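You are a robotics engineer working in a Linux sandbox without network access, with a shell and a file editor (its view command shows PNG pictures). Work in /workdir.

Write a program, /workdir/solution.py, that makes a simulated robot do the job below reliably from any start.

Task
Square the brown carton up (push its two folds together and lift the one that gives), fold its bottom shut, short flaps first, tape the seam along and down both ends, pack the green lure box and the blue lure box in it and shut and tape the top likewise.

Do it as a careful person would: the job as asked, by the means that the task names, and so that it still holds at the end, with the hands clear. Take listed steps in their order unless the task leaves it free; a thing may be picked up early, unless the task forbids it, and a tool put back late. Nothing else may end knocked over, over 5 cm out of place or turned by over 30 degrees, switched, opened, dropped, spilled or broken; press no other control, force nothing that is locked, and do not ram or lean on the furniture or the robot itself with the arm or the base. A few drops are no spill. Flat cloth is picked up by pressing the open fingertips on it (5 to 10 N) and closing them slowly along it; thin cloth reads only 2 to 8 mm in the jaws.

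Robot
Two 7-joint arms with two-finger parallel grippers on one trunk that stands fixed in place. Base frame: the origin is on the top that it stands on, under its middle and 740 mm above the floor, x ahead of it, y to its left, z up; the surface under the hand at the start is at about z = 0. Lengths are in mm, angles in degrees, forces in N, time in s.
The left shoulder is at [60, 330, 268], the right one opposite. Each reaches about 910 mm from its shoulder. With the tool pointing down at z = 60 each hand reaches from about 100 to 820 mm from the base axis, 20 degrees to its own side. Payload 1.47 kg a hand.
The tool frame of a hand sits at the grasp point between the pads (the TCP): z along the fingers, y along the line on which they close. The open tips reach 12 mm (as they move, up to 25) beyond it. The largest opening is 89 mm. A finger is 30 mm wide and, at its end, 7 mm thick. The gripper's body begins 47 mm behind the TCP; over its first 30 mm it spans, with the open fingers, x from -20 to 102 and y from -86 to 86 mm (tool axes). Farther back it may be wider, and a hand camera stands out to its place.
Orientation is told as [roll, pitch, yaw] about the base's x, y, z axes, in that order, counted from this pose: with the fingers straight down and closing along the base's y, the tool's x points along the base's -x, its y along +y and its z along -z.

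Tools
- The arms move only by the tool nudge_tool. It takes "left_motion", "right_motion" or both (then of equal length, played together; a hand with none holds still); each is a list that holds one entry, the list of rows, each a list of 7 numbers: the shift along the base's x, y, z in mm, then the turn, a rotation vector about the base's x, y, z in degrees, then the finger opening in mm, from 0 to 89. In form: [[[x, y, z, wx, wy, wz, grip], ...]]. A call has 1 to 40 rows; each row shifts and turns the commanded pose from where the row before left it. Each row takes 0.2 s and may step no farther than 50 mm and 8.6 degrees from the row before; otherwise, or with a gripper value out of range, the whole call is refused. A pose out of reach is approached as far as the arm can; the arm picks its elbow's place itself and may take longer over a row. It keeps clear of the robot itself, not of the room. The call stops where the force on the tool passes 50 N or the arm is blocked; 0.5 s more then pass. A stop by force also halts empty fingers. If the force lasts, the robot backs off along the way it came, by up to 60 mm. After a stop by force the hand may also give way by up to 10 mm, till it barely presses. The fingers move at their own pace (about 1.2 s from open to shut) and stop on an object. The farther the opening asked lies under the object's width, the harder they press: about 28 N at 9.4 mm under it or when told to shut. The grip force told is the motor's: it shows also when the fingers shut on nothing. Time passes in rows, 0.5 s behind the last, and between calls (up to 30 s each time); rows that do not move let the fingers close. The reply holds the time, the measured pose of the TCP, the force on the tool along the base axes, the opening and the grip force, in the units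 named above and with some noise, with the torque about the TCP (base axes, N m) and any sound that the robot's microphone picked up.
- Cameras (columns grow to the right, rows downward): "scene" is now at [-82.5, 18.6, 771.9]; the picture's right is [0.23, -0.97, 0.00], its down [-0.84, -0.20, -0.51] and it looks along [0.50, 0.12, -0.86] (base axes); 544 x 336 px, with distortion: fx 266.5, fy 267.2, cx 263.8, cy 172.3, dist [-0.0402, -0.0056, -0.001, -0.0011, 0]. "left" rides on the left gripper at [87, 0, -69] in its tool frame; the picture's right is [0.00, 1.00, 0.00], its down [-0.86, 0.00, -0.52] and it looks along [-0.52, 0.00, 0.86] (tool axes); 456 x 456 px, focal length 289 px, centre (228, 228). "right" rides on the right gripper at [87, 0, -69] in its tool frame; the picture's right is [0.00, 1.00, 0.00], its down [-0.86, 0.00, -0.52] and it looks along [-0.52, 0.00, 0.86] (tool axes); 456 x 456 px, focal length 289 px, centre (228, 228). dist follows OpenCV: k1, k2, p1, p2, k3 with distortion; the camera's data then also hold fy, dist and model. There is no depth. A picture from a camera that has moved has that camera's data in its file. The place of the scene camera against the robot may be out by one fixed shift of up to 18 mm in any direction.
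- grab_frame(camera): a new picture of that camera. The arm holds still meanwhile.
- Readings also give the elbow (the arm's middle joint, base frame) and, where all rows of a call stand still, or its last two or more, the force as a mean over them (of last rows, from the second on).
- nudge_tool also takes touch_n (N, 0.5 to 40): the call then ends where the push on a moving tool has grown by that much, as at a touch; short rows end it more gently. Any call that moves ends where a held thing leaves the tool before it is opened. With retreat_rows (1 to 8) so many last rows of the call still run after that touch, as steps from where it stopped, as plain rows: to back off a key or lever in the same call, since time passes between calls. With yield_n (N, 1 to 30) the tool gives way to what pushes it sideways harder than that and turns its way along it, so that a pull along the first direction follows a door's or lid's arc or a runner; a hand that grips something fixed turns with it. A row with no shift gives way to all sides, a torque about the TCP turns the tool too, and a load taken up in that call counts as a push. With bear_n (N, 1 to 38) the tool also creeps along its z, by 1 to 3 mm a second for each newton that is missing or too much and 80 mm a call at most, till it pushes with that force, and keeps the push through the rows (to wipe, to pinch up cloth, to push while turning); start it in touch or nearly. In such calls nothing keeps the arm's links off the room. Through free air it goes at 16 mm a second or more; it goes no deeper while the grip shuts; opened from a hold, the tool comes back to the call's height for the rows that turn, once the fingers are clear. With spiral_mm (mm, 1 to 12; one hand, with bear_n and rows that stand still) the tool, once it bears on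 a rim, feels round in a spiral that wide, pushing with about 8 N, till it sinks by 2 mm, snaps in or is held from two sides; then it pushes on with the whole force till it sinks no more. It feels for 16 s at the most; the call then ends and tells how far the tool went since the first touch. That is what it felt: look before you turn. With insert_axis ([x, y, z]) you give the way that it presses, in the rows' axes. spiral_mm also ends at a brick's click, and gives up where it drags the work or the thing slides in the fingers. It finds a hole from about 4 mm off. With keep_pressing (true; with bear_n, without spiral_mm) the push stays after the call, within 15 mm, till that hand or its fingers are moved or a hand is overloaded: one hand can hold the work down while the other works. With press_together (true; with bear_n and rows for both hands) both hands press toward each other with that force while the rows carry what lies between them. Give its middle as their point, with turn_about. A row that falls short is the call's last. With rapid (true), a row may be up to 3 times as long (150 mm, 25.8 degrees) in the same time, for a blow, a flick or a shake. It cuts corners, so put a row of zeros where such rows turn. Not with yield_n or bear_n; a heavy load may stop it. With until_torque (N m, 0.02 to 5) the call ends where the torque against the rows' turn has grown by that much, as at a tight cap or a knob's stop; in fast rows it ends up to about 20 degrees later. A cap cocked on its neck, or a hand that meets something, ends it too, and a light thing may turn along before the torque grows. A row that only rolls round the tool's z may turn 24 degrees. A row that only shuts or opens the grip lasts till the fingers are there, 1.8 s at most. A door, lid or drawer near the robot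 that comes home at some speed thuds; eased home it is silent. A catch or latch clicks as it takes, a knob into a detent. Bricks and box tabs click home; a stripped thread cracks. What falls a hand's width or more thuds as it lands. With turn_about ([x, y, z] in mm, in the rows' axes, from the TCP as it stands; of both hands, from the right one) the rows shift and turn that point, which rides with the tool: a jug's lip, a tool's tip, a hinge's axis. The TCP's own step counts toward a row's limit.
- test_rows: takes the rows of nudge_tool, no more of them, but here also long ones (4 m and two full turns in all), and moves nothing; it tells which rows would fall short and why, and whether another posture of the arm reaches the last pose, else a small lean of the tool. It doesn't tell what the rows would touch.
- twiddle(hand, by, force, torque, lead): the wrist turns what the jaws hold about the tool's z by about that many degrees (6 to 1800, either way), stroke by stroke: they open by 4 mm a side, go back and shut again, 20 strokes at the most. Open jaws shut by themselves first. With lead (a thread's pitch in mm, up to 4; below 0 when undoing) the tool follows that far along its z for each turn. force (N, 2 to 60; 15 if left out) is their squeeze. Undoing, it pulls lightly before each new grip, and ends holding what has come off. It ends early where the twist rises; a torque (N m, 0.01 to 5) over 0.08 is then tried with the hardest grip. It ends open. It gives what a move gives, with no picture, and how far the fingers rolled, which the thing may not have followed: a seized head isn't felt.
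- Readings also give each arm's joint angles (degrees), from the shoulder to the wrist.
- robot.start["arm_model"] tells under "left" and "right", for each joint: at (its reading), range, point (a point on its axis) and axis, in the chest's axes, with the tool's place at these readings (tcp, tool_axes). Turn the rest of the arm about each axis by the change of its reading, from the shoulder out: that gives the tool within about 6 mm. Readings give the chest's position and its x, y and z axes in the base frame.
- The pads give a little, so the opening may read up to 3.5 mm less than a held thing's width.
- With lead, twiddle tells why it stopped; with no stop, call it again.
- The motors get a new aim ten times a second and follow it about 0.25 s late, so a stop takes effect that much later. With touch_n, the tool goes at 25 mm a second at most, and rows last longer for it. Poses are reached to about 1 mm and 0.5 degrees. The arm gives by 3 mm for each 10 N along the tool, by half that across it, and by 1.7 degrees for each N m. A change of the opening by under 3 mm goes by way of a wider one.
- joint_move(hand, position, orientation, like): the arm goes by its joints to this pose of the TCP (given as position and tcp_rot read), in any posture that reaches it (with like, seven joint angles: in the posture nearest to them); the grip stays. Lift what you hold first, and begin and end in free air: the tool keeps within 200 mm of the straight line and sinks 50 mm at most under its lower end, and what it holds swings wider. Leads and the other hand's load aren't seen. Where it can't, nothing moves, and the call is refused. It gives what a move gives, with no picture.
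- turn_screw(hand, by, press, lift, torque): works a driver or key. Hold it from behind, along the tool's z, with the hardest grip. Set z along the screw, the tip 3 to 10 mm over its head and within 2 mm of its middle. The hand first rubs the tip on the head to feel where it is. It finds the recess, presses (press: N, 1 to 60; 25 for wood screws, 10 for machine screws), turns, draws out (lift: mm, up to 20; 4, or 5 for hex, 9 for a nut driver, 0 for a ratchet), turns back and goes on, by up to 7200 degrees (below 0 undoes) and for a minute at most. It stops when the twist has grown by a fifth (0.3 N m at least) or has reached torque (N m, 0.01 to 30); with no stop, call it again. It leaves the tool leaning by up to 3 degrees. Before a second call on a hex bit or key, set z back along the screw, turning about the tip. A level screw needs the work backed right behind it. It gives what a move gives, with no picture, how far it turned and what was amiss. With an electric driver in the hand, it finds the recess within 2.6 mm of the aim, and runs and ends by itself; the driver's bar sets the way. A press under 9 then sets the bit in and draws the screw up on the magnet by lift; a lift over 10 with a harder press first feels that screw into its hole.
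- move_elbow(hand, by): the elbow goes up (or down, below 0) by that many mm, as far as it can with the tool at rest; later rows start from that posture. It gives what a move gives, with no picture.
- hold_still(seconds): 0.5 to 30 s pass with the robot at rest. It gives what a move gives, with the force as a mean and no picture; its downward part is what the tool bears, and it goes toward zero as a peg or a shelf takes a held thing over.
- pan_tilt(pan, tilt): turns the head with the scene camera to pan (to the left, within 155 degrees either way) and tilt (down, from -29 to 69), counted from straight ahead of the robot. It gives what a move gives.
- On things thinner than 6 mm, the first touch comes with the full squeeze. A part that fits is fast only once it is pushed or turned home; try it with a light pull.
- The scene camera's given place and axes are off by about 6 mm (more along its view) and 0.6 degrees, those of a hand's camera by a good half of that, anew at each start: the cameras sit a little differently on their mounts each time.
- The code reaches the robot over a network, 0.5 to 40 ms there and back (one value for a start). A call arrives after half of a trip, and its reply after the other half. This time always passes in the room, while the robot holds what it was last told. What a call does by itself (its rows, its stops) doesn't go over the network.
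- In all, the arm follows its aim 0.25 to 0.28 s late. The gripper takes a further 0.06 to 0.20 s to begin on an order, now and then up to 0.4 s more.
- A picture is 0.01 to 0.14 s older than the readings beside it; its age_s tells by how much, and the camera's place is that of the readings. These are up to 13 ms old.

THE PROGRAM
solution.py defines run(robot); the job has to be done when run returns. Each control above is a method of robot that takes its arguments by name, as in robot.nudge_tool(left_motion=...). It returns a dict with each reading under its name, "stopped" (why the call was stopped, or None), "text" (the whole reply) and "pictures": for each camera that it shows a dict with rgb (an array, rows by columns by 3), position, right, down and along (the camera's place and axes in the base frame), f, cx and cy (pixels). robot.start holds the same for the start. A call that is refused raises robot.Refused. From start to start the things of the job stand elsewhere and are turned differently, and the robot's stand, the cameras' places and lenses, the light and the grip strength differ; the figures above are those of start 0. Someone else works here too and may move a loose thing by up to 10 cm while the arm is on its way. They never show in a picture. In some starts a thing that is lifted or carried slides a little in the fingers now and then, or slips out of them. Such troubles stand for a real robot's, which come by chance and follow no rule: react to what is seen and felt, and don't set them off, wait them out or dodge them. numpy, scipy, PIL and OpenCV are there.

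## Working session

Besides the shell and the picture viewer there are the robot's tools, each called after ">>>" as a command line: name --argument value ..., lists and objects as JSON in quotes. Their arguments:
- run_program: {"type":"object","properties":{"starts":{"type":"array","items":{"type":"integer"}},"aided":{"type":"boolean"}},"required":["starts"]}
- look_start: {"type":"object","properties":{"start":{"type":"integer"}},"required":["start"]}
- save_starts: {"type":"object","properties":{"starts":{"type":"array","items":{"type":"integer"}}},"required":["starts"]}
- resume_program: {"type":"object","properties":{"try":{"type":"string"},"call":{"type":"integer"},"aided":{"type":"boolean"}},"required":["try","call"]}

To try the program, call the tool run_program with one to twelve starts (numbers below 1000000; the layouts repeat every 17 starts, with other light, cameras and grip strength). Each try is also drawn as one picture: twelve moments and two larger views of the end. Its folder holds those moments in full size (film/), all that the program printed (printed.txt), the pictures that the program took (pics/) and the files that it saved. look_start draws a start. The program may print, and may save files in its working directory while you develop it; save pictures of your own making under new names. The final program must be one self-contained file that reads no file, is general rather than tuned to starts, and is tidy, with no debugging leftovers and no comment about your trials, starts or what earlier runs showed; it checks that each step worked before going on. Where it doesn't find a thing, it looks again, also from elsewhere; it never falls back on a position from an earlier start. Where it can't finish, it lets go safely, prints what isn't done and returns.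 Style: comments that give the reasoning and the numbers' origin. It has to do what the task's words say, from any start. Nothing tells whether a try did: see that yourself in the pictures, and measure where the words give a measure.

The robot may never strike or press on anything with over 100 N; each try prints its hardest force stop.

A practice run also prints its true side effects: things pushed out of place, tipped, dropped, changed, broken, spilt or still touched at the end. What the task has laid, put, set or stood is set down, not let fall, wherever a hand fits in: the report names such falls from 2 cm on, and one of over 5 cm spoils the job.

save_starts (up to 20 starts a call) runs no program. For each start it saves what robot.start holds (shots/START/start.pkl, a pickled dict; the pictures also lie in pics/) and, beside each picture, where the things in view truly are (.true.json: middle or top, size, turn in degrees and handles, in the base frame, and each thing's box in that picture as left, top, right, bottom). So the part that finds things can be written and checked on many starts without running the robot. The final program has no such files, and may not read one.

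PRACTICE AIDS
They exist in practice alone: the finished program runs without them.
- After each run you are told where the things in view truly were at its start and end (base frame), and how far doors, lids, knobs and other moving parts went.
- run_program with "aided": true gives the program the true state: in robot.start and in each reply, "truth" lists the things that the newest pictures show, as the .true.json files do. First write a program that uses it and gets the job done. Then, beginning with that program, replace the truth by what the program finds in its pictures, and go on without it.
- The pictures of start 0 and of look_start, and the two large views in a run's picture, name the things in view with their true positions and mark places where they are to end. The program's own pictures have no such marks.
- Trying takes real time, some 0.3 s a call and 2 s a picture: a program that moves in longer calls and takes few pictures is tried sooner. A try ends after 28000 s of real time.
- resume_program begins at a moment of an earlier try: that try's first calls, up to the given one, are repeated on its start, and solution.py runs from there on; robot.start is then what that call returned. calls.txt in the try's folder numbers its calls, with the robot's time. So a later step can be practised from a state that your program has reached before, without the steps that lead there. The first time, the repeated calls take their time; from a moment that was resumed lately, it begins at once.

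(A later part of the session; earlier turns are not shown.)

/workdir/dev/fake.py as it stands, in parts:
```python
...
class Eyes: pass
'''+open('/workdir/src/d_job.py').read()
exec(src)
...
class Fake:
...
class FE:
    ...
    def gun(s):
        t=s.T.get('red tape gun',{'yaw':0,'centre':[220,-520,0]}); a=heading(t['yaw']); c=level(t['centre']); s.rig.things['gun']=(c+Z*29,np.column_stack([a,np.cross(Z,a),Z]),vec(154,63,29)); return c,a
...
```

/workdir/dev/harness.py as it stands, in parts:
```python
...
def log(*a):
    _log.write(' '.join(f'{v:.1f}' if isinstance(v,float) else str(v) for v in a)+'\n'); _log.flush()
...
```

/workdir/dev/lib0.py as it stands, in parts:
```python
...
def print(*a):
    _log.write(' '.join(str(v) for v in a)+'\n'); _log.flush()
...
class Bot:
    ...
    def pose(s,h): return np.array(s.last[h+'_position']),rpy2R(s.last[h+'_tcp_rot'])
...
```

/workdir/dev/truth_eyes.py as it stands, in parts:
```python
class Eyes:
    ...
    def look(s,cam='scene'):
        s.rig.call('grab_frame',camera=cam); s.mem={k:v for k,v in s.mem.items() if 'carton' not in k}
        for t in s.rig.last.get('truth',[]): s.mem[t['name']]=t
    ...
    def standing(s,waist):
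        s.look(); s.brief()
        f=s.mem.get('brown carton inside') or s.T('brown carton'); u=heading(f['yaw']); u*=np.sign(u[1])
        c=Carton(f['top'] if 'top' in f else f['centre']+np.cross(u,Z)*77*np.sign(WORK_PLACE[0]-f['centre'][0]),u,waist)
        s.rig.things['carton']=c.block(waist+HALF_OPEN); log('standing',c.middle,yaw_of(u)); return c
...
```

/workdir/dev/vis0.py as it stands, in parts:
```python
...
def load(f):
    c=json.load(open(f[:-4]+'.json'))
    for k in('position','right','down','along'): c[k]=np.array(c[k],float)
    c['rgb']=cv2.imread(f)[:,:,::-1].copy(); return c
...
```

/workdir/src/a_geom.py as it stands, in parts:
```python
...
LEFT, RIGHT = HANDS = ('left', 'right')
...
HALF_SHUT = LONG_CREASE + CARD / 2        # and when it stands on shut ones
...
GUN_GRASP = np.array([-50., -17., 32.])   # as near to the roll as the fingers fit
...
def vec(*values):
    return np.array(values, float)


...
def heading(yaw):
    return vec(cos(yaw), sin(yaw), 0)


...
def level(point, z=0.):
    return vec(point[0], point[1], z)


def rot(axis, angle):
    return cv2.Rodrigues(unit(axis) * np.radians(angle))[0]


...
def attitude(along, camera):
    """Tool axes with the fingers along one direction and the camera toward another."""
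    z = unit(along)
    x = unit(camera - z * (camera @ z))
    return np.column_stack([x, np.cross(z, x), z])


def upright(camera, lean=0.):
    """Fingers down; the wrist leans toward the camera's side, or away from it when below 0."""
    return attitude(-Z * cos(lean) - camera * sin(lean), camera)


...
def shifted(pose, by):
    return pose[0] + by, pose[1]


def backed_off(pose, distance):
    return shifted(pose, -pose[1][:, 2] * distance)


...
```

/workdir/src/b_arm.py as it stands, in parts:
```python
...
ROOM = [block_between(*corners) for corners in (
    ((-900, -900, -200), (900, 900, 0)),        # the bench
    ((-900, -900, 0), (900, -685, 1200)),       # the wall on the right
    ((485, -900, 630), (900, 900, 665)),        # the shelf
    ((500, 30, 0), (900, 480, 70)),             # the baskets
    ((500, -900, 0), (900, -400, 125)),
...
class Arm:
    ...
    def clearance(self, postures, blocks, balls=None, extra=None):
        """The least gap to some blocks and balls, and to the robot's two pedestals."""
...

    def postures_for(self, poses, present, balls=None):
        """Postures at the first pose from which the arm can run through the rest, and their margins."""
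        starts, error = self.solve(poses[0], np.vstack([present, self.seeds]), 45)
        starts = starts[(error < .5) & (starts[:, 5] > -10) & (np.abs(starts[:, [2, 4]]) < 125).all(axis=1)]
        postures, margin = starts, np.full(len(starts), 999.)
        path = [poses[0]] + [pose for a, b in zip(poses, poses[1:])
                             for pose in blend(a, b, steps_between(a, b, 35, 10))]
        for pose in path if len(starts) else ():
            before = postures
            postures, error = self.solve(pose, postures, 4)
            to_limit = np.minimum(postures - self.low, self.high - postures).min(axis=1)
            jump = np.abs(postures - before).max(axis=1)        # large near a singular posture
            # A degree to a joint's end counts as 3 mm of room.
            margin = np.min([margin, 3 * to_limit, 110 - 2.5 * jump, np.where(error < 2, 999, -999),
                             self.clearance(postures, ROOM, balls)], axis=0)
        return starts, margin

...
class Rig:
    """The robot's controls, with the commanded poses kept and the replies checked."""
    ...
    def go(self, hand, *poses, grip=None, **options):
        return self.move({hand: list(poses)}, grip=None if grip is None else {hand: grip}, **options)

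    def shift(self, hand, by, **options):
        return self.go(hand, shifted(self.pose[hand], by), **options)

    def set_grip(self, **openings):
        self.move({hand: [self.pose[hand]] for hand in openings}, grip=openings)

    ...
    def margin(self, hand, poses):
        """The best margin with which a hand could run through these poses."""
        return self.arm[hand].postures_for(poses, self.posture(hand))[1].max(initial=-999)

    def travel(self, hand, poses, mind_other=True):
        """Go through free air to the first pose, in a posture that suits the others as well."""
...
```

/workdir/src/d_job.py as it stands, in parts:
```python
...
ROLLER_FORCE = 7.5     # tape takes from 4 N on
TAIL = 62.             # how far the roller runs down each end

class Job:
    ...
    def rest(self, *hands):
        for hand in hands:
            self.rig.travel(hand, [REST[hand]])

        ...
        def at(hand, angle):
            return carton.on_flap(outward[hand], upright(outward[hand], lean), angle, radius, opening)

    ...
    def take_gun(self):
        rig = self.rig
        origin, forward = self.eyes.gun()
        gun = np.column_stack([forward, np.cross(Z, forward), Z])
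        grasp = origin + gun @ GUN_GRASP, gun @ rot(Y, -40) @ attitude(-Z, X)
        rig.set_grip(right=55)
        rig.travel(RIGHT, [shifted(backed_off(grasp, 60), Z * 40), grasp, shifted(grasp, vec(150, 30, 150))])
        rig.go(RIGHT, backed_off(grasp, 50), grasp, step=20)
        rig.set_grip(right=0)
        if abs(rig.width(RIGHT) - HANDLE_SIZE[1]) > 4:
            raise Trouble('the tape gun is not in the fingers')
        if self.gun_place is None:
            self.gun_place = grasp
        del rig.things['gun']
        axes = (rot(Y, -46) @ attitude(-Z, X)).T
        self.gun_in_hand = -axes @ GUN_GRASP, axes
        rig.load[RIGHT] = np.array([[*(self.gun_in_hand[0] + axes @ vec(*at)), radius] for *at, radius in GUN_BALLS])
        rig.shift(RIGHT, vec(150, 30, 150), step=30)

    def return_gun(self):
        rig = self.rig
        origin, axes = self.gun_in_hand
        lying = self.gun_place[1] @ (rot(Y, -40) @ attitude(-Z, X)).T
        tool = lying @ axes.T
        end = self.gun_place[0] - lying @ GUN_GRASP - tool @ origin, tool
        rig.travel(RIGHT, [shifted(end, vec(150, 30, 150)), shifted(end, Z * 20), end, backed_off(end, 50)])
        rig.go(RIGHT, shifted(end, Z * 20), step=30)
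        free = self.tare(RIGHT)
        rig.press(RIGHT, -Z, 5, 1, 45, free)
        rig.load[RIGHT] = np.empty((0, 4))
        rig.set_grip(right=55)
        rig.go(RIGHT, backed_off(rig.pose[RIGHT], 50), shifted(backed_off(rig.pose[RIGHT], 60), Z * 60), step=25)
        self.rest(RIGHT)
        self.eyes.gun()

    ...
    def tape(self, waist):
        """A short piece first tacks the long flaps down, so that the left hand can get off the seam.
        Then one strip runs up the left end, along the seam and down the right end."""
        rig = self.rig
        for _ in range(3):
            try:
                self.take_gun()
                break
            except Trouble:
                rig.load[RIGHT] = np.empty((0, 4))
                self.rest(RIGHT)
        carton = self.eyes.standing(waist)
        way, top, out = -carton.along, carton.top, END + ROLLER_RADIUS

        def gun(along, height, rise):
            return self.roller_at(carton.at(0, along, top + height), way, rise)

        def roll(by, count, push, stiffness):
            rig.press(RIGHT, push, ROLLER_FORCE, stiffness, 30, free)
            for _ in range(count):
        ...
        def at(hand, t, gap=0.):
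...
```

View /workdir/v/a.png

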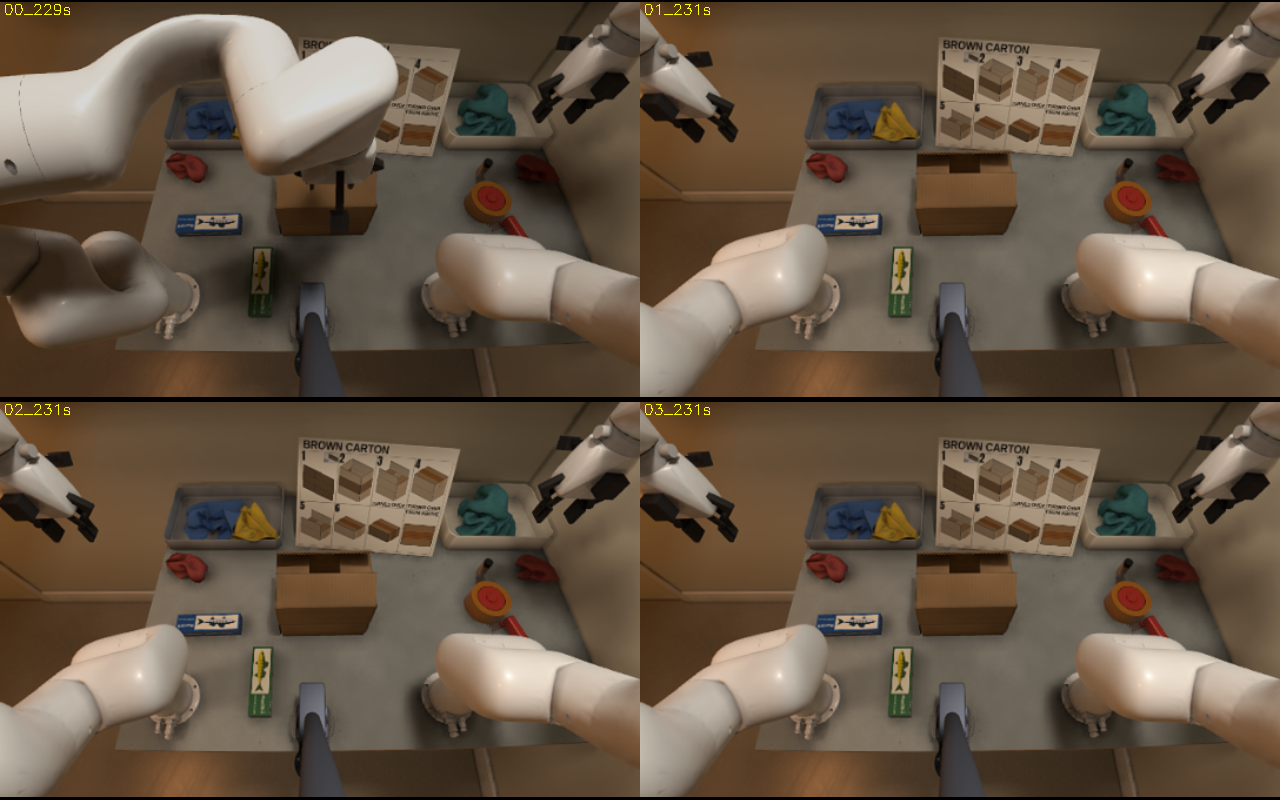

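```bash
cd /workdir; cat > dev/g1.py <<'E'
import sys; sys.argv=['x']; exec(open('/workdir/dev/fake.py').read().split("if __name__")[0])
r=Fake(7); rig=r.rig=Rig(r)
print(rig.arm[RIGHT].low,rig.arm[RIGHT].high)
for n in range(17):
    T={t['name']:t for t in json.load(open(f'/workdir/shots/{n}/pics/000_scene.true.json'))['things']}
    for c in('right','left'):
        try: T.update({t['name']:t for t in json.load(open(f'/workdir/shots/{n}/pics/000_{c}.true.json'))['things']})
        except Exception as e: pass
    if 'red tape gun' not in T: print(n,'none'); continue
    t=T['red tape gun']; f=heading(t['yaw']); o=level(t['centre']); gun=np.column_stack([f,np.cross(Z,f),Z]); out=[]
    for beta in(0,15,25,32,40):
        g=o+gun@GUN_GRASP,gun@rot(Y,-beta)@attitude(-Z,X)
        out.append([round(rig.margin(RIGHT,[shifted(backed_off(g,35),Z*25),g,shifted(g,l)])) for l in(vec(0,0,160),vec(60,0,160),vec(60,-30,160))])
    print(n,o[:2],t['yaw'],out)
E
python3 dev/g1.py
```

```text
[-175. -116. -175.   -3. -175.  -95. -175.] [175. 118. 175. 181. 175. 178. 175.]
0 none
1 [ 214. -524.] 13.0 [[45, 45, 24], [39, 40, 20], [43, 43, 17], [41, 41, 15], [38, 38, 13]]
2 none
3 [ 239. -555.] 17.0 [[21, 21, -9], [13, 13, -15], [7, 7, -18], [4, 4, -21], [-4, -4, -28]]
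4 none
5 none
6 none
7 [ 275. -505.] 17.0 [[57, 56, 41], [47, 47, 35], [44, 44, 32], [42, 43, 29], [44, 46, 22]]
8 none
9 none
10 [ 187. -471.] 7.0 [[4, 4, 4], [-999, -999, -999], [1, 1, 1], [-6, -6, -6], [2, -12, 3]]
11 none
12 [ 177. -525.] 1.0 [[31, 31, 31], [24, 24, 24], [27, 26, 27], [29, 27, 31], [27, 26, 27]]
13 none
14 [ 199. -486.] -13.0 [[4, 4, 4], [-999, -999, -999], [-999, -999, -999], [-999, -999, -999], [-999, -999, -999]]
15 [ 189. -530.] 20.0 [[45, 45, 15], [35, 35, 8], [29, 29, 4], [20, 20, -3], [9, 9, -13]]
16 none
```

```bash
cd /workdir; python3 - <<'E'
import re
p='src/d_job.py'; s=open(p).read()
s=s.replace("""[shifted(backed_off(grasp, 60), Z * 40), grasp, shifted(grasp, vec(150, 30, 150))])""","""[shifted(backed_off(grasp, 45), Z * 25), grasp, shifted(grasp, GUN_LIFT)])""")
s=s.replace("rig.go(RIGHT, backed_off(grasp, 50), grasp, step=20)","rig.go(RIGHT, backed_off(grasp, 40), grasp, step=20)")
s=s.replace("rig.shift(RIGHT, vec(150, 30, 150), step=30)","rig.shift(RIGHT, GUN_LIFT, step=30)")
s=s.replace("[shifted(end, vec(150, 30, 150)), shifted(end, Z * 20), end, backed_off(end, 50)]","[shifted(end, GUN_LIFT), shifted(end, Z * 20), end, backed_off(end, 45)]")
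s=s.replace("rig.go(RIGHT, backed_off(rig.pose[RIGHT], 50), shifted(backed_off(rig.pose[RIGHT], 60), Z * 60), step=25)","rig.go(RIGHT, backed_off(rig.pose[RIGHT], 40), shifted(backed_off(rig.pose[RIGHT], 45), Z * 40), step=25)")
s=s.replace("""        for _ in range(3):
            try:
                self.take_gun()
                break
            except Trouble:
                rig.load[RIGHT] = np.empty((0, 4))
                self.rest(RIGHT)
""","""        self.take_gun()
""")
s=s.replace("TAIL = 62. ","GUN_LIFT = vec(20, 10, 170)      # steeply, for the roller points at a basket\nTAIL = 62. ")
open(p,'w').write(s)
p='src/b_arm.py'; s=open(p).read()
s=s.replace("def postures_for(self, poses, present, balls=None):","def postures_for(self, poses, present, balls=None, extra=None):")
s=s.replace("self.clearance(postures, ROOM, balls)], axis=0)","self.clearance(postures, ROOM, balls, extra)], axis=0)")
open(p,'w').write(s)
E
cd dev; ./b 7 99 92
```

```text
ok
```

>>> resume_program --try "048_start7" --call 92 --aided true

```text
start 7: the program ran to its end; ended at 439 s after 138 calls; force stops 0; side effects: order carton back top is still touched; order carton front top is still touched; picture: runs/051_start7/film.png
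truly, at the start (base frame, mm): green lure box middle [192.0, 120.0, 16.0], turned 162.0 degrees; brown carton inside top [113.0, -149.0, 79.0], turned -72.0 degrees; blue lure box middle [249.0, 267.0, 16.0], turned 92.0 degrees; carton leaflet middle [596.0, -173.0, 133.0], turned -96.0 degrees; brown carton back top flap middle [272.0, -254.0, 11.0], turned to 0.0 degrees (shut 90.0, open 0.0); yellow wiping cloth middle [581.0, 176.0, 22.0]; brown carton back wall middle [195.0, -280.0, 11.0], turned to 178.0 degrees (shut 90.0, open 0.0); brown carton front top flap middle [225.0, -112.0, 2.0], turned to 0.0 degrees (shut 90.0, open 0.0); brown carton left top flap middle [210.0, -80.0, 8.0], turned to 0.0 degrees (shut 90.0, open 0.0); red sock middle [437.0, 363.0, 22.0]; red tape gun middle [275.0, -505.0, 29.0], turned 17.0 degrees; washing basket middle [622.0, 264.0, 25.0], turned -90.0 degrees; brown carton back bottom flap middle [118.0, -305.0, 11.0], turned to 0.0 degrees (shut 90.0, open 0.0); brown carton left wall middle [137.0, -104.0, 8.0], turned to 2.0 degrees (shut 90.0, open 0.0); blue wiping cloth middle [623.0, 319.0, 21.0]
truly, at the end (base frame, mm): brown carton middle [320.0, 527.0, 331.0], turned 0.0 degrees; green lure box middle [319.0, 451.0, 310.0], turned 0.0 degrees; blue lure box middle [249.0, 267.0, 16.0], turned 92.0 degrees; brown carton back bottom flap middle [319.0, 411.0, 288.0], turned to 89.9 degrees (shut 90.0, open 0.0); brown carton front bottom flap middle [320.0, 489.0, 288.0], turned to 90.2 degrees (shut 90.0, open 0.0); brown carton left bottom flap middle [246.0, 450.0, 292.0], turned to 89.9 degrees (shut 90.0, open 0.0); brown carton back wall middle [319.0, 373.0, 331.0], turned to 90.1 degrees (shut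 90.0, open 0.0); brown carton left wall middle [208.0, 451.0, 332.0], turned to 89.9 degrees (shut 90.0, open 0.0); brown carton right bottom flap middle [393.0, 449.0, 292.0], turned to 89.9 degrees (shut 90.0, open 0.0); brown carton back top flap middle [319.0, 370.0, 412.0], turned to -4.0 degrees (shut 90.0, open 0.0); brown carton front top flap middle [320.0, 529.0, 413.0], turned to -3.7 degrees (shut 90.0, open 0.0); brown carton left top flap middle [208.0, 450.0, 409.0], turned to 0.3 degrees (shut 90.0, open 0.0); brown carton right wall middle [432.0, 449.0, 331.0], turned to 89.9 degrees (shut 90.0, open 0.0); brown carton right top flap middle [432.0, 449.0, 408.0], turned to -0.0 degrees (shut 90.0, open 0.0); red tape gun middle [279.0, -505.0, 29.0], turned 16.0 degrees; red sock middle [437.0, 363.0, 22.0]
truly, parts that move: brown carton back top flap turns from 90 (shut) to 0 (open) degrees: 0 at the start, -4 to 3.1 on the way, -4 at the end; brown carton back wall turns from 90 (shut) to 0 (open) degrees: 178 at the start, 90.1 to 178 on the way, 90.1 at the end; brown carton front top flap turns from 90 (shut) to 0 (open) degrees: 0 at the start, -3.7 to 1.2 on the way, -3.7 at the end; brown carton left top flap turns from 90 (shut) to 0 (open) degrees: 0 at the start, 0 to 0.3 on the way, 0.3 at the end; brown carton back bottom flap turns from 90 (shut) to 0 (open) degrees: 0 at the start, 0 to 90.3 on the way, 89.9 at the end; brown carton left wall turns from 90 (shut) to 0 (open) degrees: 2 at the start, 2 to 89.9 on the way, 89.9 at the end; brown carton right bottom flap turns from 90 (shut) to 0 (open) degrees: 86.3 at the start, 86.3 to 90.2 on the way, 89.9 at the end; brown carton left bottom flap turns from 90 (shut) to 0 (open)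 degrees: 86.3 at the start, 86.3 to 90.2 on the way, 89.9 at the end
solution.py:54: RuntimeWarning: invalid value encountered in divide
  return np.asarray(v, float) / np.linalg.norm(v)
  r = _umath_linalg.det(a, signature=signature)
```

```bash
cd /workdir/dev; W=150 ./pr
```

```text
/workdir/runs/051_start7
===== 7 tape the bottom call 93
#95 232s nudge R [ 340 -480  340] F[ 0.9  0.3 -0.3] w54.8   
#96 235s joint R [ 204 -544   91] F[0.1 0.1 0.7] w54.8 q[ -78  -20   -5  167   48   53 -137]   
#97 237s nudge R [ 233 -535   32] F[-0.3  0.6 -0.2] w54.8   
#98 238s nudge R [ 232 -535   32] F[-0.6 -0.5 -0.2] w22.4   
#99 240s nudge R [ 253 -522  202] F[ 0.1 -0.8 -4.4] w22.4   
  T brown@[225,-32,119]y-89.0t90 lbf:86.3 rbf:86.3
standing [302.  -30.7   0. ] 91.0
#101 241s nudge L [300 450 330] F[ 1.2 -0.2  0.4] w88.8   
#102 245s joint L [300  37 290] F[-0.6 -0.1  0.5] w88.8 q[-12 -42  43 133  41  76 106]   
#103 247s nudge L [301  39 223] F[0.5 0.5 0.5] w88.8   
#104 248s nudge L [302  40 220] F[-0.5  0.1  3.5] w78.1   
#105 249s nudge L [302  42 216] F[0.7 0.7 2.6] w58.0   
#106 251s nudge L [303  41 212] F[-1.1 -0.6  3.5] w57.5  STOP row 2 (left hand): the held thing left the tool; the commanded p 
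#107 251s nudge L [302  41 209] F[1.  1.3 8.4] w57.1   
#108 252s nudge L [302  40 200] F[ 0.8  2.4 10.7] w50.4   
#109 254s nudge L [302  40 194] F[-0.2  1.3  9.4] w50.4   
#110 255s nudge L [302  40 188] F[-0.5 -0.6  9.9] w50.4   
#111 257s nudge L [303  40 188] F[ 0.1  4.  16.7] w53.6   
#112 258s nudge L [304  40 187] F[-1.4  4.8 24.8] w53.8   
  T bbf:90.3 brown@[227,-32,119]y-89.0t90 bw:90.2@[381,-30,119] fbf:90.3 in@[304.0,-31.0,156.0]y-89.0 lbf:90.0 rbf:90.0
#114 263s joint R [ 308 -212  413] F[ 1.   0.2 -4.7] w22.4 q[ 69 -18 -63 107  29 121   0]   
#115 264s nudge R [ 307 -151  345] F[ 0.5 -0.3 -3.7] w22.4   
#116 265s nudge R [ 307 -151  345] F[-0.1  0.1 -5. ] w22.4   
#117 267s nudge R [ 308 -153  342] F[-0.7 -0.3 -4.4] w22.4   
#118 268s nudge R [ 307 -152  337] F[ 0.4 -0.5 -2.9] w22.4   
#119 269s nudge R [ 307 -152  335] F[ 0.3 -0.7  2. ] w22.4  rip  
#120 272s nudge R [ 308 -197  335] F[ 1.1  0.1 -0.3] w22.4  rip  
#121 273s nudge R [ 308 -197  334] F[-0.2 -1.   3.5] w22.4   
#122 275s nudge R [ 309 -242  334] F[ 0.  -0.3  1.2] w22.4  rip rip  
#123 277s nudge R [ 311 -328  404] F[ 0.1 -0.9 -4.6] w22.4  snap  
#124 278s nudge L [302  40 207] F[-0.3 -0.5  0.9] w49.8  STOP row 3 (left hand): the held thing left the tool; the commanded p 
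#125 279s nudge L [299  40 234] F[ 0.  -0.1  0.3] w49.8   
  T bbf:90.3 brown@[225,-32,119]y-89.0t90 bw:90.2@[379,-30,119] fbf:90.3 in@[302.0,-31.0,156.0]y-89.0 lbf:90.1 rbf:90.1
#127 281s nudge L [299  40 234] F[-0.8 -0.4 -0.6] w88.7   
#128 286s joint L [243 -12 242] F[-0.2  0.2 -0.1] w88.7 q[  28  -31   42  142   -7   50 -106]   
#129 287s nudge L [242 -11 184] F[0.1 0.6 0.8] w88.7   
#130 288s nudge L [244 -12 182] F[-0.4  0.6  5.5] w89.1   
#131 290s nudge L [244 -13 181] F[ 0.8  3.8 16.3] w89.1   
#132 291s nudge L [244 -13 181] F[-0.6  5.7 20.2] w89.8   
#133 292s nudge L [244 -14 180] F[-0.3  7.7 26.9] w89.8   
#134 296s nudge R [304 144 292] F[-0.4  0.6 -4.4] w22.4   
#135 298s nudge R [304 144 292] F[-0.6  0.  -4.9] w22.4   
#136 299s nudge R [303 138 293] F[-0.3 -0.6 -3.9] w22.4   
#137 300s nudge R [303 133 292] F[ 0.8  0.1 -4.3] w22.4   
#138 302s nudge R [304 129 292] F[ 0.1  3.6 -4. ] w22.4   
#139 303s nudge R [302 127 293] F[-0.5  3.7 -3.4] w22.4   
#140 304s nudge R [302 124 294] F[ 1.   5.8 -3.7] w22.4   
#141 306s nudge R [302 124 318] F[-0.3  6.3 -4.9] w22.4  rip  
#142 308s nudge R [304 123 342] F[-0.1  6.5 -4.2] w22.4  rip  
  T bbf:90.1 brown@[225,-33,119]y-89.0t90 bw:90.2@[378,-32,119] fbf:90.3 lbf:90.0 rbf:90.0
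#144 312s nudge R [306  -9 357] F[ 0.3 -0.9 -4.2] w22.1   
#145 314s nudge R [305  -9 354] F[ 0.6 -0.1 -3.6] w22.1   
#146 315s nudge R [305  -9 352] F[-0.3  2.   1. ] w22.1  rip  
#147 317s nudge R [306 -50 352] F[-0.2  1.6  2.5] w22.1  rip  
#148 320s nudge R [306 -91 352] F[ 0.1 -0.1  2.7] w22.1  rip  
#149 322s nudge R [ 308 -134  352] F[0.5 0.5 3.1] w22.1  rip  
#150 324s nudge R [ 308 -176  352] F[0.3 0.8 2.6] w22.1  rip  
#151 326s nudge R [ 309 -216  352] F[-0.3  0.7  2.8] w22.1  rip rip  
  T bbf:90.2 brown@[224,-34,119]y-89.0t90 bw:90.2@[378,-32,119] fbf:90.3 lbf:90.0 rbf:90.0
#153 329s nudge R [ 310 -285  299] F[ 0.  -2.3 -3.8] w22.1   
#154 330s nudge R [ 310 -283  299] F[-0.6 -4.3 -4.3] w22.1   
#155 332s nudge R [ 311 -282  300] F[ 0.7 -5.3 -3.9] w22.1  rip  
#156 333s nudge R [ 310 -280  300] F[ 0.7 -5.9 -4.2] w22.3   
#157 335s nudge R [ 310 -280  274] F[-0.3 -5.  -3.4] w22.3  rip  
#158 336s nudge R [ 311 -279  274] F[-1.3 -5.3 -4. ] w22.3   
#159 337s nudge R [ 311 -278  275] F[ 0.  -5.8 -4.7] w22.9   
#160 339s nudge R [ 310 -279  251] F[-1.  -4.7 -3.2] w22.9   
#161 340s nudge R [ 311 -276  251] F[-0.1 -7.5 -4.8] w22.9   
  T bbf:90.1 brown@[224,-34,119]y-89.0t90 bw:90.2@[378,-32,119] fbf:90.3 lbf:90.0 rbf:90.0
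#163 343s nudge R [ 311 -389  424] F[ 0.3  1.2 -4.8] w22.1  snap  
#164 345s nudge L [242 -12 262] F[-0.5  0.8 -0.5] w88.7   
#165 347s joint L [299 450 330] F[ 1.  -0.2  0.3] w88.7 q[-13 -42  -9 135  -6  86 -19]   
#166 350s joint R [ 307 -289  409] F[ 0.7 -0.1 -3.8] w22.1 q[ 20 -35 -35 124  28 105 -72]   
#167 353s joint R [ 252 -526  201] F[ 0.4  0.2 -4.6] w22.1 q[ -76  -39   -3  163   46   70 -118]   
#168 355s nudge R [ 232 -535   52] F[ 0.6  1.1 -4.1] w22.1   
#169 356s nudge R [ 232 -535   52] F[ 0.2  0.3 -4.2] w22.1   
#170 358s nudge R [ 232 -535   47] F[-0.1 -0.3 -4. ] w22.1   
#171 359s nudge R [ 232 -535   41] F[ 0.  -0.1 -4.1] w22.1   
#172 360s nudge R [ 232 -536   37] F[ 0.8  0.7 -1.7] w22.1   
#173 362s nudge R [ 232 -537   36] F[ 0.1 -0.1 -1.8] w22.1   
#174 363s nudge R [ 232 -537   34] F[-1.  -1.6  0.3] w22.1   
#175 364s nudge R [ 232 -537   34] F[ 0.1 -1.  -0.4] w55.0   
#176 366s nudge R [ 201 -545  105] F[ 0.  -0.7 -0.7] w55.0   
#177 370s joint R [ 340 -480  340] F[-0.5  0.1 -0.2] w55.0 q[ 62 -67 -44 122 -44 111  22]   
===== 8 turn the carton over call 178
  T brown@[224,-33,119]y-89.0t90 in@[301.0,-32.0,156.0]y-89.0 lbf:90.0 rbf:90.0
standing [301. -32.   0.] 91.0
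#180 371s nudge L [300 450 330] F[-0.2 -0.8 -0.7] w59.7 R [ 340 -480  340] F[-0.1  0.  -0.9] w59.5   
#181 374s joint L [304 147 217] F[-0.1  0.3 -0.4] w59.7 q[ -3 -27   6 152  50  78  79]   
#182 376s joint R [ 311 -212  218] F[-0.3 -0.5 -0.4] w59.5 q[ 28 -29 -34 151  29  75  85]   
#183 378s nudge L [305 112 136] F[0.2 1.1 0.9] w59.7 R [ 310 -175  136] F[-0.5  0.5 -0.4] w59.5   
#184 380s nudge L [306 108 138] F[-0.3 -0.3 -0.7] w59.7 R [ 310 -172  136] F[ 0.5 -0.3 -0.5] w59.5   
#185 381s nudge L [307 107 138] F[-0.4  3.6  0. ] w59.7 R [ 310 -171  136] F[ 0.9 -3.1  0.8] w60.3   
#186 382s nudge L [307 107 138] F[-0.3  7.3 -0.1] w60.2 R [ 311 -170  136] F[ 0.1 -7.2 -0.5] w60.3   
#187 383s nudge L [306 107 138] F[ 0.   9.2 -0.5] w60.2 R [ 311 -170  136] F[  0.3 -10.1  -1. ] w60.3   
#188 384s nudge L [307 107 138] F[-0.3 13.5 -0.3] w60.5 R [ 311 -170  137] F[  1.  -13.6  -0.5] w60.7   
#189 386s nudge L [323 106 168] F[ 0.1 11.9 -0.8] w61.3 R [ 328 -171  167] F[  0.2 -12.4  -0.6] w61.2   
  T bbf:90.1 brown@[261,-33,118]y-89.0t60 bw:90.2@[394,-31,195] fbf:90.3 in@[309.0,-32.0,188.0]y-89.0 lbf:90.0 rbf:90.0
#191 388s nudge L [341 103 174] F[ 0.3 10.2 -0.3] w61.3 R [ 346 -169  172] F[  0.7 -10.7  -1.2] w60.7   
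  T bbf:90.0 brown@[307,-33,104]y-89.0t30 bw:90.2@[384,-33,237] fbf:90.3 in@[314.0,-34.0,189.0]y-89.0 lbf:90.0 rbf:90.0
#193 389s nudge L [341 102 174] F[-0.6 11.4 -1.2] w61.3 R [ 346 -170  172] F[  1.2 -11.1  -0.1] w61.3   
#194 391s nudge L [341 103 174] F[-0.7 11.9 -2. ] w61.3 R [ 346 -169  172] F[  0.2 -11.9   0.3] w61.3   
#195 392s nudge L [354 101 184] F[ 0.1 12.2  0. ] w61.4 R [ 357 -168  183] F[  0.5 -11.1  -0.2] w61.3   
  T bbf:90.0 brown@[354,-33,107]y-90.0t1 bw:90.2@[354,-34,260] fbf:90.3 in@[317.0,-34.0,184.0]y-90.0 lbf:90.0 rbf:90.0
#197 394s nudge L [353 102 161] F[-0.4 13.4 -1.7] w61.4 R [ 356 -171  160] F[ -0.1 -13.8  -0.3] w61.9   
  T bbf:90.0 brown@[387,-33,92]y-90.0t30 bw:90.2@[311,-35,225] fbf:90.3 lbf:90.0 rbf:90.0
#199 396s nudge L [336 104 133] F[ 0.1 11.2 -0.4] w60.7 R [ 337 -173  132] F[  0.6 -11.4   0. ] w61.4   
  T bbf:90.0 brown@[395,-34,86]y-90.0t60 bw:90.2@[263,-35,164] fbf:90.3 lbf:89.9 rbf:89.9
#201 398s nudge L [337 104 132] F[ 0.2 13.1 -0.4] w61.3 R [ 337 -172  132] F[  0.3 -12.7   0.3] w61.4   
#202 400s nudge L [309 104  71] F[ 1.2 13.9 -1.1] w61.3 R [ 310 -173   71] F[ -0.3 -14.9   0.8] w61.4   
  T bbf:90.0 brown@[382,-34,55]y-90.0t90 bw:90.2@[228,-35,56] fbf:90.2 lbf:89.9 rbf:89.9
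#204 401s nudge L [308 104  69] F[ 0.9 14.8  0.1] w61.3 R [ 309 -173   69] F[  0.2 -14.   -0.6] w61.4   
#205 402s nudge L [308 104  67] F[ 0.2 14.  -1.6] w61.3 R [ 309 -173   67] F[ -1.3 -13.2  -0.9] w61.4   
#206 404s nudge L [308 104  64] F[ 0.1 13.6 -0.8] w61.3 R [ 309 -173   64] F[  0.1 -13.6   0. ] w61.4   
#207 405s nudge L [308 104  62] F[-0.2 14.9 -0.2] w61.3 R [ 309 -173   63] F[ -0.2 -15.3  -0.7] w61.7   
#208 406s nudge L [308 104  61] F[ 0.8 15.4 -0.7] w61.3 R [ 309 -173   61] F[  0.  -16.2   1.4] w61.7   
#209 408s nudge L [308 104  59] F[ 0.5 15.1  2.1] w61.7 R [ 310 -172   60] F[ -0.3 -13.3   7.4] w61.9   
#210 408s nudge L [305 115  60] F[-0.3  0.8 -0.9] w59.7 R [ 307 -186   59] F[-0.5  0.1 -0.2] w59.8  STOP row 3 (right hand): the held thing left the t
#211 410s nudge L [305 137 188] F[ 0.4 -0.8 -0.2] w59.7 R [ 304 -206  188] F[ 1.1 -0.6  0.3] w59.8   
#212 413s joint R [ 340 -480  340] F[ 0.1 -0.6  0.1] w59.8 q[ 23 -41 -34 126 -22  89  -3]   
#213 415s joint L [300 450 330] F[ 0.   0.  -0.5] w59.7 q[-28 -41   0 135   0  86 -27]   
===== 9 pack the lure boxes call 213
  T brown@[380,-35,45]y-90.0t90
standing [303. -35.   0.] 90.0
#216 420s joint L [121 120 146] F[-1.2 -1.   0.2] w59.7 q[132 -81 -53 165 -52  90 -58]   
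#217 420s nudge L [120 120  81] F[ 0.6  0.5 -0.4] w79.5   
#218 422s nudge L [120 122  36] F[0.7 0.9 0.7] w79.5   
#219 423s nudge L [120 122  36] F[ 0.   0.1 -0.1] w49.4   
#220 425s nudge L [120 123 227] F[ 0.3  0.  -0.6] w49.4   
#221 428s nudge L [306 -16 226] F[ 0.6  0.3 -0.9] w49.4   
#222 431s nudge L [303 -14  54] F[ 0.2 -0.3 -1.2] w49.4   
#223 433s nudge L [304 -15  44] F[ 0.4 -1.1 -0.2] w49.4 {'touch_n': 3} STOP row 6 (left hand): the force on the tool changed by as much as w 
#224 434s nudge L [304 -15  43] F[-0.5  0.7 -1.3] w56.5   
  T bbf:89.9 brown@[381,-35,45]y-90.0t90 btf:-4.0 bw:90.1@[227,-35,45] fbf:90.2 green@[305,-34,24]y-90.0t0 lbf:89.9 rbf:89.9
#226 436s nudge L [304 -14 236] F[ 0.3 -0.1 -1.4] w56.5   
#227 439s joint L [300 450 329] F[-0.5 -0.2 -1.6] w56.5 q[ 36 -58 -35 133 -29  98  10]   
  T bbf:89.9 brown@[320,527,331]y0.0t90 btf:-4.0 bw:90.1@[319,373,331] fbf:90.2 lbf:89.9 rbf:89.9
standing [320. 527.   0.] 0.0
    for pose in blend(a, b, steps_between(a, b, 35, 10))]     shift, angle = np.linalg.norm(end[0] - start[0]), np.linalg.norm(turn_between(start[1], 
  T bbf:89.9 brown@[320,527,331]y0.0t90 btf:-4.0 bw:90.1@[319,373,331] fbf:90.2 lbf:89.9 rbf:89.9
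  return np.asarray(v, float) / np.linalg.norm(v)
numpy/linalg/_linalg.py:2431: RuntimeWarning: invalid value encountered in det
  r = _umath_linalg.det(a, signature=signature)
```

```bash
cd /workdir; ls runs/051_start7/pics | grep png | tr '\n' ' '; dev/crop 130 60 420 290 2 3 scene 6
```

```text
123_scene.png 124_scene.png 130_scene.png 144_scene.png 158_scene.png 176_scene.png 186_scene.png 196_scene.png 213_scene.png 214_scene.png 225_scene.png 227_scene.png 231_scene.png 233_scene.png 235_scene.png 238_scene.png 249_scene.png 250_scene.png 260_scene.png 263_scene.png 264_scene.png 265_scene.png 
```

View /workdir/v/a.png

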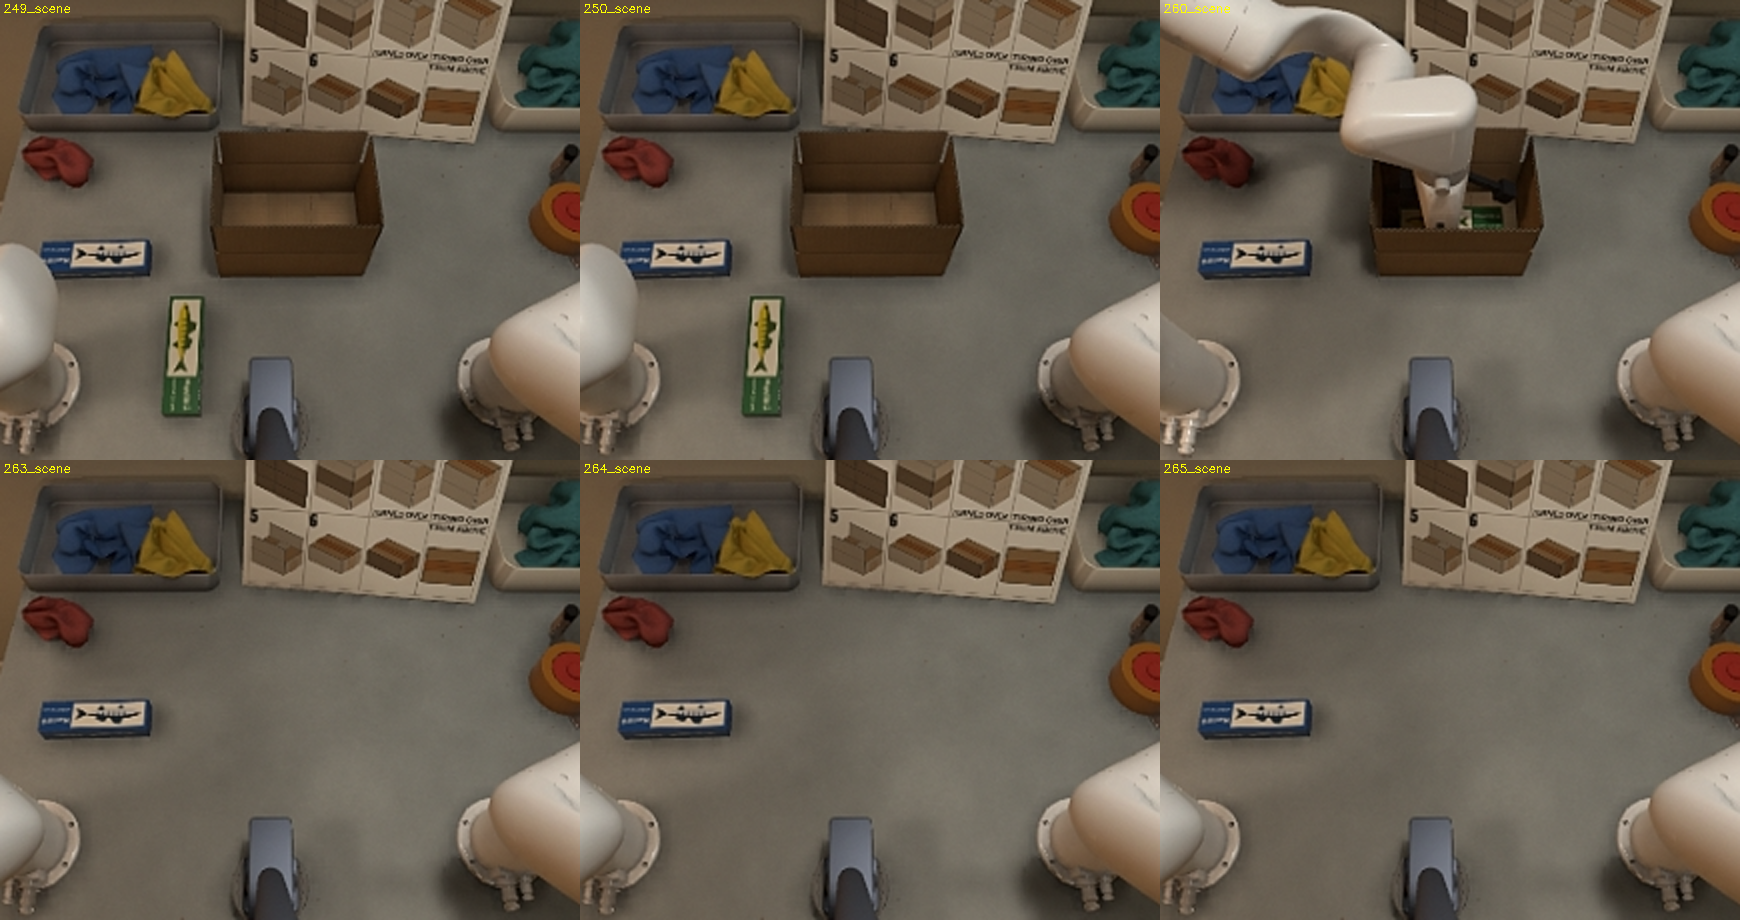

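```bash
cd /workdir; grep -ln "lure" dev/e*.py; grep -n -B2 -A22 "def pack" dev/e*.py | cut -c1-220 | head -70
```

```text
dev/e2.py
```

```bash
cd /workdir; grep -n -i "lure\|pack" dev/e2.py dev/lib0.py dev/plan.py| cut -c1-200 | head; grep -l "green" runs/*/solution.py | tr '\n' ' '; sed -n 1,60p dev/e21.py | cut -c1-200
```

```text
dev/e2.py:10:        elif 'gun' in n or 'lure' in n or 'tape' in n: out.append(f"{n}:{t.get('centre')} yaw {t.get('yaw')} tilt {t.get('tilt')}")
runs/046_start7/solution.py runs/047_start7/solution.py runs/048_start7/solution.py runs/049_start7/solution.py runs/050_start7/solution.py runs/051_start7/solution.py def run(robot):
    b=Bot(robot); K='bw fbf bbf rw'
    b.pic('scene');C,s,u=standing(b);top=165;s=-u
    o=C*A(1,1,0)+Z*top
    def now(h): return b.p['right']-gun_pose(A(0,0,0),s,h,beta=46)[0]
    def to(r,h,t=0,step=30,**k):
        b.go('right',*gun_pose(r,s,h,beta=46),step=step,turn=8,**k)
        if t:hold(b,t);print(now(h)-o,h,F(b))
    b.take(robot.nudge_tool(left_motion=[[[0,0,0,0,0,0,41]]*8],bear_n=25,keep_pressing=True));b.sync('left')
    to(o+s*130+Z*18,40);to(o+s*131-Z*14,40);to(o+s*114-Z*14,40,touch_n=6,step=1.5,t=.5)
    to(now(40)-s*3,40,t=.5);to(now(40)-Z*30-s,40,step=4,t=.5);to(now(40)+s*30,40);to(now(40)+s*50+Z*70,40)
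    b.go('left',b.p['left']+Z*40,step=6);b.go('left',A(200,300,400))
    for y,h,n in((24,35,4),(-26,60,.8),(-76,85,4)):
        print('TEST',y,h)
        r=o+s*y
        to(r+Z*40,h);to(r+Z*18,h);to(r,h,touch_n=n,step=1,t=.5)
        to(now(h)-Z*(3 if n>1 else .3),h,t=.5)
        to(now(h)+Z*20,h);to(o+s*130+Z*60,40)
    b.go('right',A(330,-450,330));b.pic('scene')
    b.go('left',A(330,120,330))
    p,R=look_pose(A(385,-270,255),A(255,-165,125),Y)
    b.jmove('left',p,R,like=[165,-53,-106,105,4,60,-27]);b.pic('left')
    b.take(robot.pan_tilt(pan=0,tilt=12));b.pic('scene')
    b.take(robot.pan_tilt(pan=-60,tilt=12));b.pic('scene')
```

```bash
cd /workdir/dev; cat > x1.py <<'E'
def pack(self):
    rig=self.rig; c=self.eyes.standing(HALF_SHUT)
    def flaps():
        self.eyes.look(); d={n.split('carton ')[1]:t for n,t in self.eyes.mem.items() if 'carton ' in n and 'leaf' not in n}
        log('   ',{k:d[k]['now'] for k in('back top flap','front top flap') if k in d},self.eyes.mem.get('brown carton',{}).get('centre'))
    rig.set_grip(left=35)
    for yaw,z in((0,80),(0,56),(0,49),(28,49)):
        R=upright(rot(Z,yaw)@-c.along); p=c.at(0,15 if not yaw else 5,0)
        rig.travel(LEFT,[(p+Z*230,R),(p+Z*40,R)])
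        rig.go(LEFT,(p+Z*z,R),step=20,grip=35); log('yaw',yaw,'z',z); flaps()
        for w in(49,53,56.5,60):
            rig.set_grip(left=w); flaps()
        rig.set_grip(left=35); rig.go(LEFT,(p+Z*230,R))
Job.pack=pack
E
./b 9 9 213 x1.py
```

```text
ok
```

>>> resume_program --try "051_start7" --call 213 --aided true

```text
start 7: the program ran to its end; ended at 464 s after 55 calls; force stops 0; side effects: none; picture: runs/052_start7/film.png
truly, at the start (base frame, mm): green lure box middle [192.0, 120.0, 16.0], turned 162.0 degrees; brown carton inside top [113.0, -149.0, 79.0], turned -72.0 degrees; blue lure box middle [249.0, 267.0, 16.0], turned 92.0 degrees; carton leaflet middle [596.0, -173.0, 133.0], turned -96.0 degrees; brown carton back top flap middle [272.0, -254.0, 11.0], turned to 0.0 degrees (shut 90.0, open 0.0); yellow wiping cloth middle [581.0, 176.0, 22.0]; brown carton back wall middle [195.0, -280.0, 11.0], turned to 178.0 degrees (shut 90.0, open 0.0); brown carton front top flap middle [225.0, -112.0, 2.0], turned to 0.0 degrees (shut 90.0, open 0.0); brown carton left top flap middle [210.0, -80.0, 8.0], turned to 0.0 degrees (shut 90.0, open 0.0); red sock middle [437.0, 363.0, 22.0]; red tape gun middle [275.0, -505.0, 29.0], turned 17.0 degrees; washing basket middle [622.0, 264.0, 25.0], turned -90.0 degrees; brown carton back bottom flap middle [118.0, -305.0, 11.0], turned to 0.0 degrees (shut 90.0, open 0.0); brown carton left wall middle [137.0, -104.0, 8.0], turned to 2.0 degrees (shut 90.0, open 0.0); blue wiping cloth middle [623.0, 319.0, 21.0]
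truly, at the end (base frame, mm): brown carton middle [378.0, -33.0, 45.0], turned -90.0 degrees; green lure box middle [100.0, 120.0, 16.0], turned -180.0 degrees; blue lure box middle [249.0, 267.0, 16.0], turned 92.0 degrees; brown carton front top flap middle [380.0, -33.0, 126.0], turned to -1.3 degrees (shut 90.0, open 0.0); brown carton back top flap middle [224.0, -33.0, 127.0], turned to -1.2 degrees (shut 90.0, open 0.0); brown carton left top flap middle [302.0, 78.0, 123.0], turned to 0.3 degrees (shut 90.0, open 0.0); brown carton right top flap middle [302.0, -145.0, 123.0], turned to -0.0 degrees (shut 90.0, open 0.0); brown carton back wall middle [225.0, -33.0, 45.0], turned to 90.1 degrees (shut 90.0, open 0.0); brown carton left wall middle [302.0, 79.0, 45.0], turned to 89.8 degrees (shut 90.0, open 0.0); brown carton right wall middle [301.0, -145.0, 45.0], turned to 89.9 degrees (shut 90.0, open 0.0); brown carton front bottom flap middle [340.0, -33.0, 2.0], turned to 90.2 degrees (shut 90.0, open 0.0); brown carton back bottom flap middle [263.0, -33.0, 2.0], turned to 89.8 degrees (shut 90.0, open 0.0); brown carton left bottom flap middle [302.0, 40.0, 6.0], turned to 89.9 degrees (shut 90.0, open 0.0); brown carton right bottom flap middle [301.0, -107.0, 6.0], turned to 89.9 degrees (shut 90.0, open 0.0); red tape gun middle [280.0, -504.0, 29.0], turned 17.0 degrees; carton leaflet middle [596.0, -173.0, 133.0], turned -96.0 degrees
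truly, parts that move: brown carton back top flap turns from 90 (shut) to 0 (open) degrees: 0 at the start, -4.1 to 0.6 on the way, -1.2 at the end; brown carton back wall turns from 90 (shut) to 0 (open) degrees: 178 at the start, 90.1 to 178 on the way, 90.1 at the end; brown carton front top flap turns from 90 (shut) to 0 (open) degrees: 0 at the start, -4 to 1.2 on the way, -1.3 at the end; brown carton left top flap turns from 90 (shut) to 0 (open) degrees: 0 at the start, 0 to 0.3 on the way, 0.3 at the end; brown carton back bottom flap turns from 90 (shut) to 0 (open) degrees: 0 at the start, 0 to 90.3 on the way, 89.8 at the end; brown carton left wall turns from 90 (shut) to 0 (open) degrees: 2 at the start, 2 to 89.9 on the way, 89.8 at the end; brown carton right bottom flap turns from 90 (shut) to 0 (open) degrees: 86.3 at the start, 86.3 to 90 on the way, 89.9 at the end; brown carton left bottom flap turns from 90 (shut) to 0 (open) degrees: 86.3 at the start, 86.3 to 90 on the way, 89.9 at the end
```

```bash
cd /workdir/dev; W=110 ./pr | grep -v "w34\.\|w35\."
```

```text
/workdir/runs/052_start7
===== 9 pack the lure boxes call 214
  T brown@[379,-35,45]y-90.0t90
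standing [302. -35.   0.] 90.0
yaw 0 z 80
    {'back top flap': 0.6, 'front top flap': 0.3} [379.0, -35.0, 45.0]
#220 425s nudge L [302 -21  78] F[ 1.7 -0.4  0.1] w49.0   
    {'back top flap': 0.6, 'front top flap': 0.3} [379.0, -35.0, 45.0]
#222 426s nudge L [302 -21  78] F[-0.8  1.5 -0.2] w53.0   
    {'back top flap': 0.6, 'front top flap': 0.3} [379.0, -35.0, 45.0]
#224 427s nudge L [302 -21  78] F[-0.2  0.8  0. ] w56.3   
    {'back top flap': -0.9, 'front top flap': -0.9} [379.0, -35.0, 46.0]
#226 429s nudge L [302 -21  78] F[ 0.2  1.1 -1. ] w59.7   
    {'back top flap': -2.4, 'front top flap': -2.3} [379.0, -34.0, 46.0]
yaw 0 z 56
    {'back top flap': -1.4, 'front top flap': -1.4} [379.0, -34.0, 45.0]
#233 436s nudge L [302 -20  58] F[-0.9  0.3  1.1] w49.4   
    {'back top flap': -1.4, 'front top flap': -1.4} [379.0, -34.0, 45.0]
#235 437s nudge L [302 -20  58] F[ 0.7 -0.6  0.3] w53.6   
    {'back top flap': -1.4, 'front top flap': -1.4} [379.0, -34.0, 45.0]
#237 438s nudge L [302 -20  58] F[0.6 0.3 0.7] w56.0   
    {'back top flap': -1.4, 'front top flap': -1.4} [379.0, -34.0, 45.0]
#239 439s nudge L [302 -20  57] F[-0.1 -0.2 -1.3] w58.5   
    {'back top flap': -3.4, 'front top flap': -3.3} [378.0, -34.0, 46.0]
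yaw 0 z 49
    {'back top flap': -1.3, 'front top flap': -1.3} [379.0, -34.0, 45.0]
#246 446s nudge L [302 -21  47] F[ 0.  -1.1  0.1] w48.9   
    {'back top flap': -1.3, 'front top flap': -1.3} [379.0, -34.0, 45.0]
#248 448s nudge L [302 -21  47] F[ 0.  -0.5  0.5] w53.3   
    {'back top flap': -1.3, 'front top flap': -1.3} [379.0, -34.0, 45.0]
#250 449s nudge L [302 -21  47] F[ 1.2 -0.1 -0.5] w55.2   
    {'back top flap': -1.4, 'front top flap': -1.3} [378.0, -34.0, 45.0]
#252 450s nudge L [302 -21  46] F[ 0.1  0.5 -0.5] w57.1   
    {'back top flap': -4.1, 'front top flap': -4.0} [378.0, -33.0, 45.0]
yaw 28 z 49
    {'back top flap': -1.2, 'front top flap': -1.3} [378.0, -33.0, 45.0]
#259 458s nudge L [301 -29  48] F[ 0.5  0.1 -0.1] w48.8   
    {'back top flap': -1.2, 'front top flap': -1.3} [378.0, -33.0, 45.0]
#261 459s nudge L [301 -29  48] F[ 0.3 -0.1 -1. ] w52.7   
    {'back top flap': -1.2, 'front top flap': -1.3} [378.0, -33.0, 45.0]
#263 460s nudge L [301 -29  48] F[ 0.5  0.  -0.4] w57.0   
    {'back top flap': -1.2, 'front top flap': -1.3} [378.0, -33.0, 45.0]
#265 461s nudge L [301 -29  48] F[0.9 0.2 0.1] w59.8   
    {'back top flap': -1.2, 'front top flap': -1.3} [378.0, -33.0, 45.0]
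===== end call 268
```

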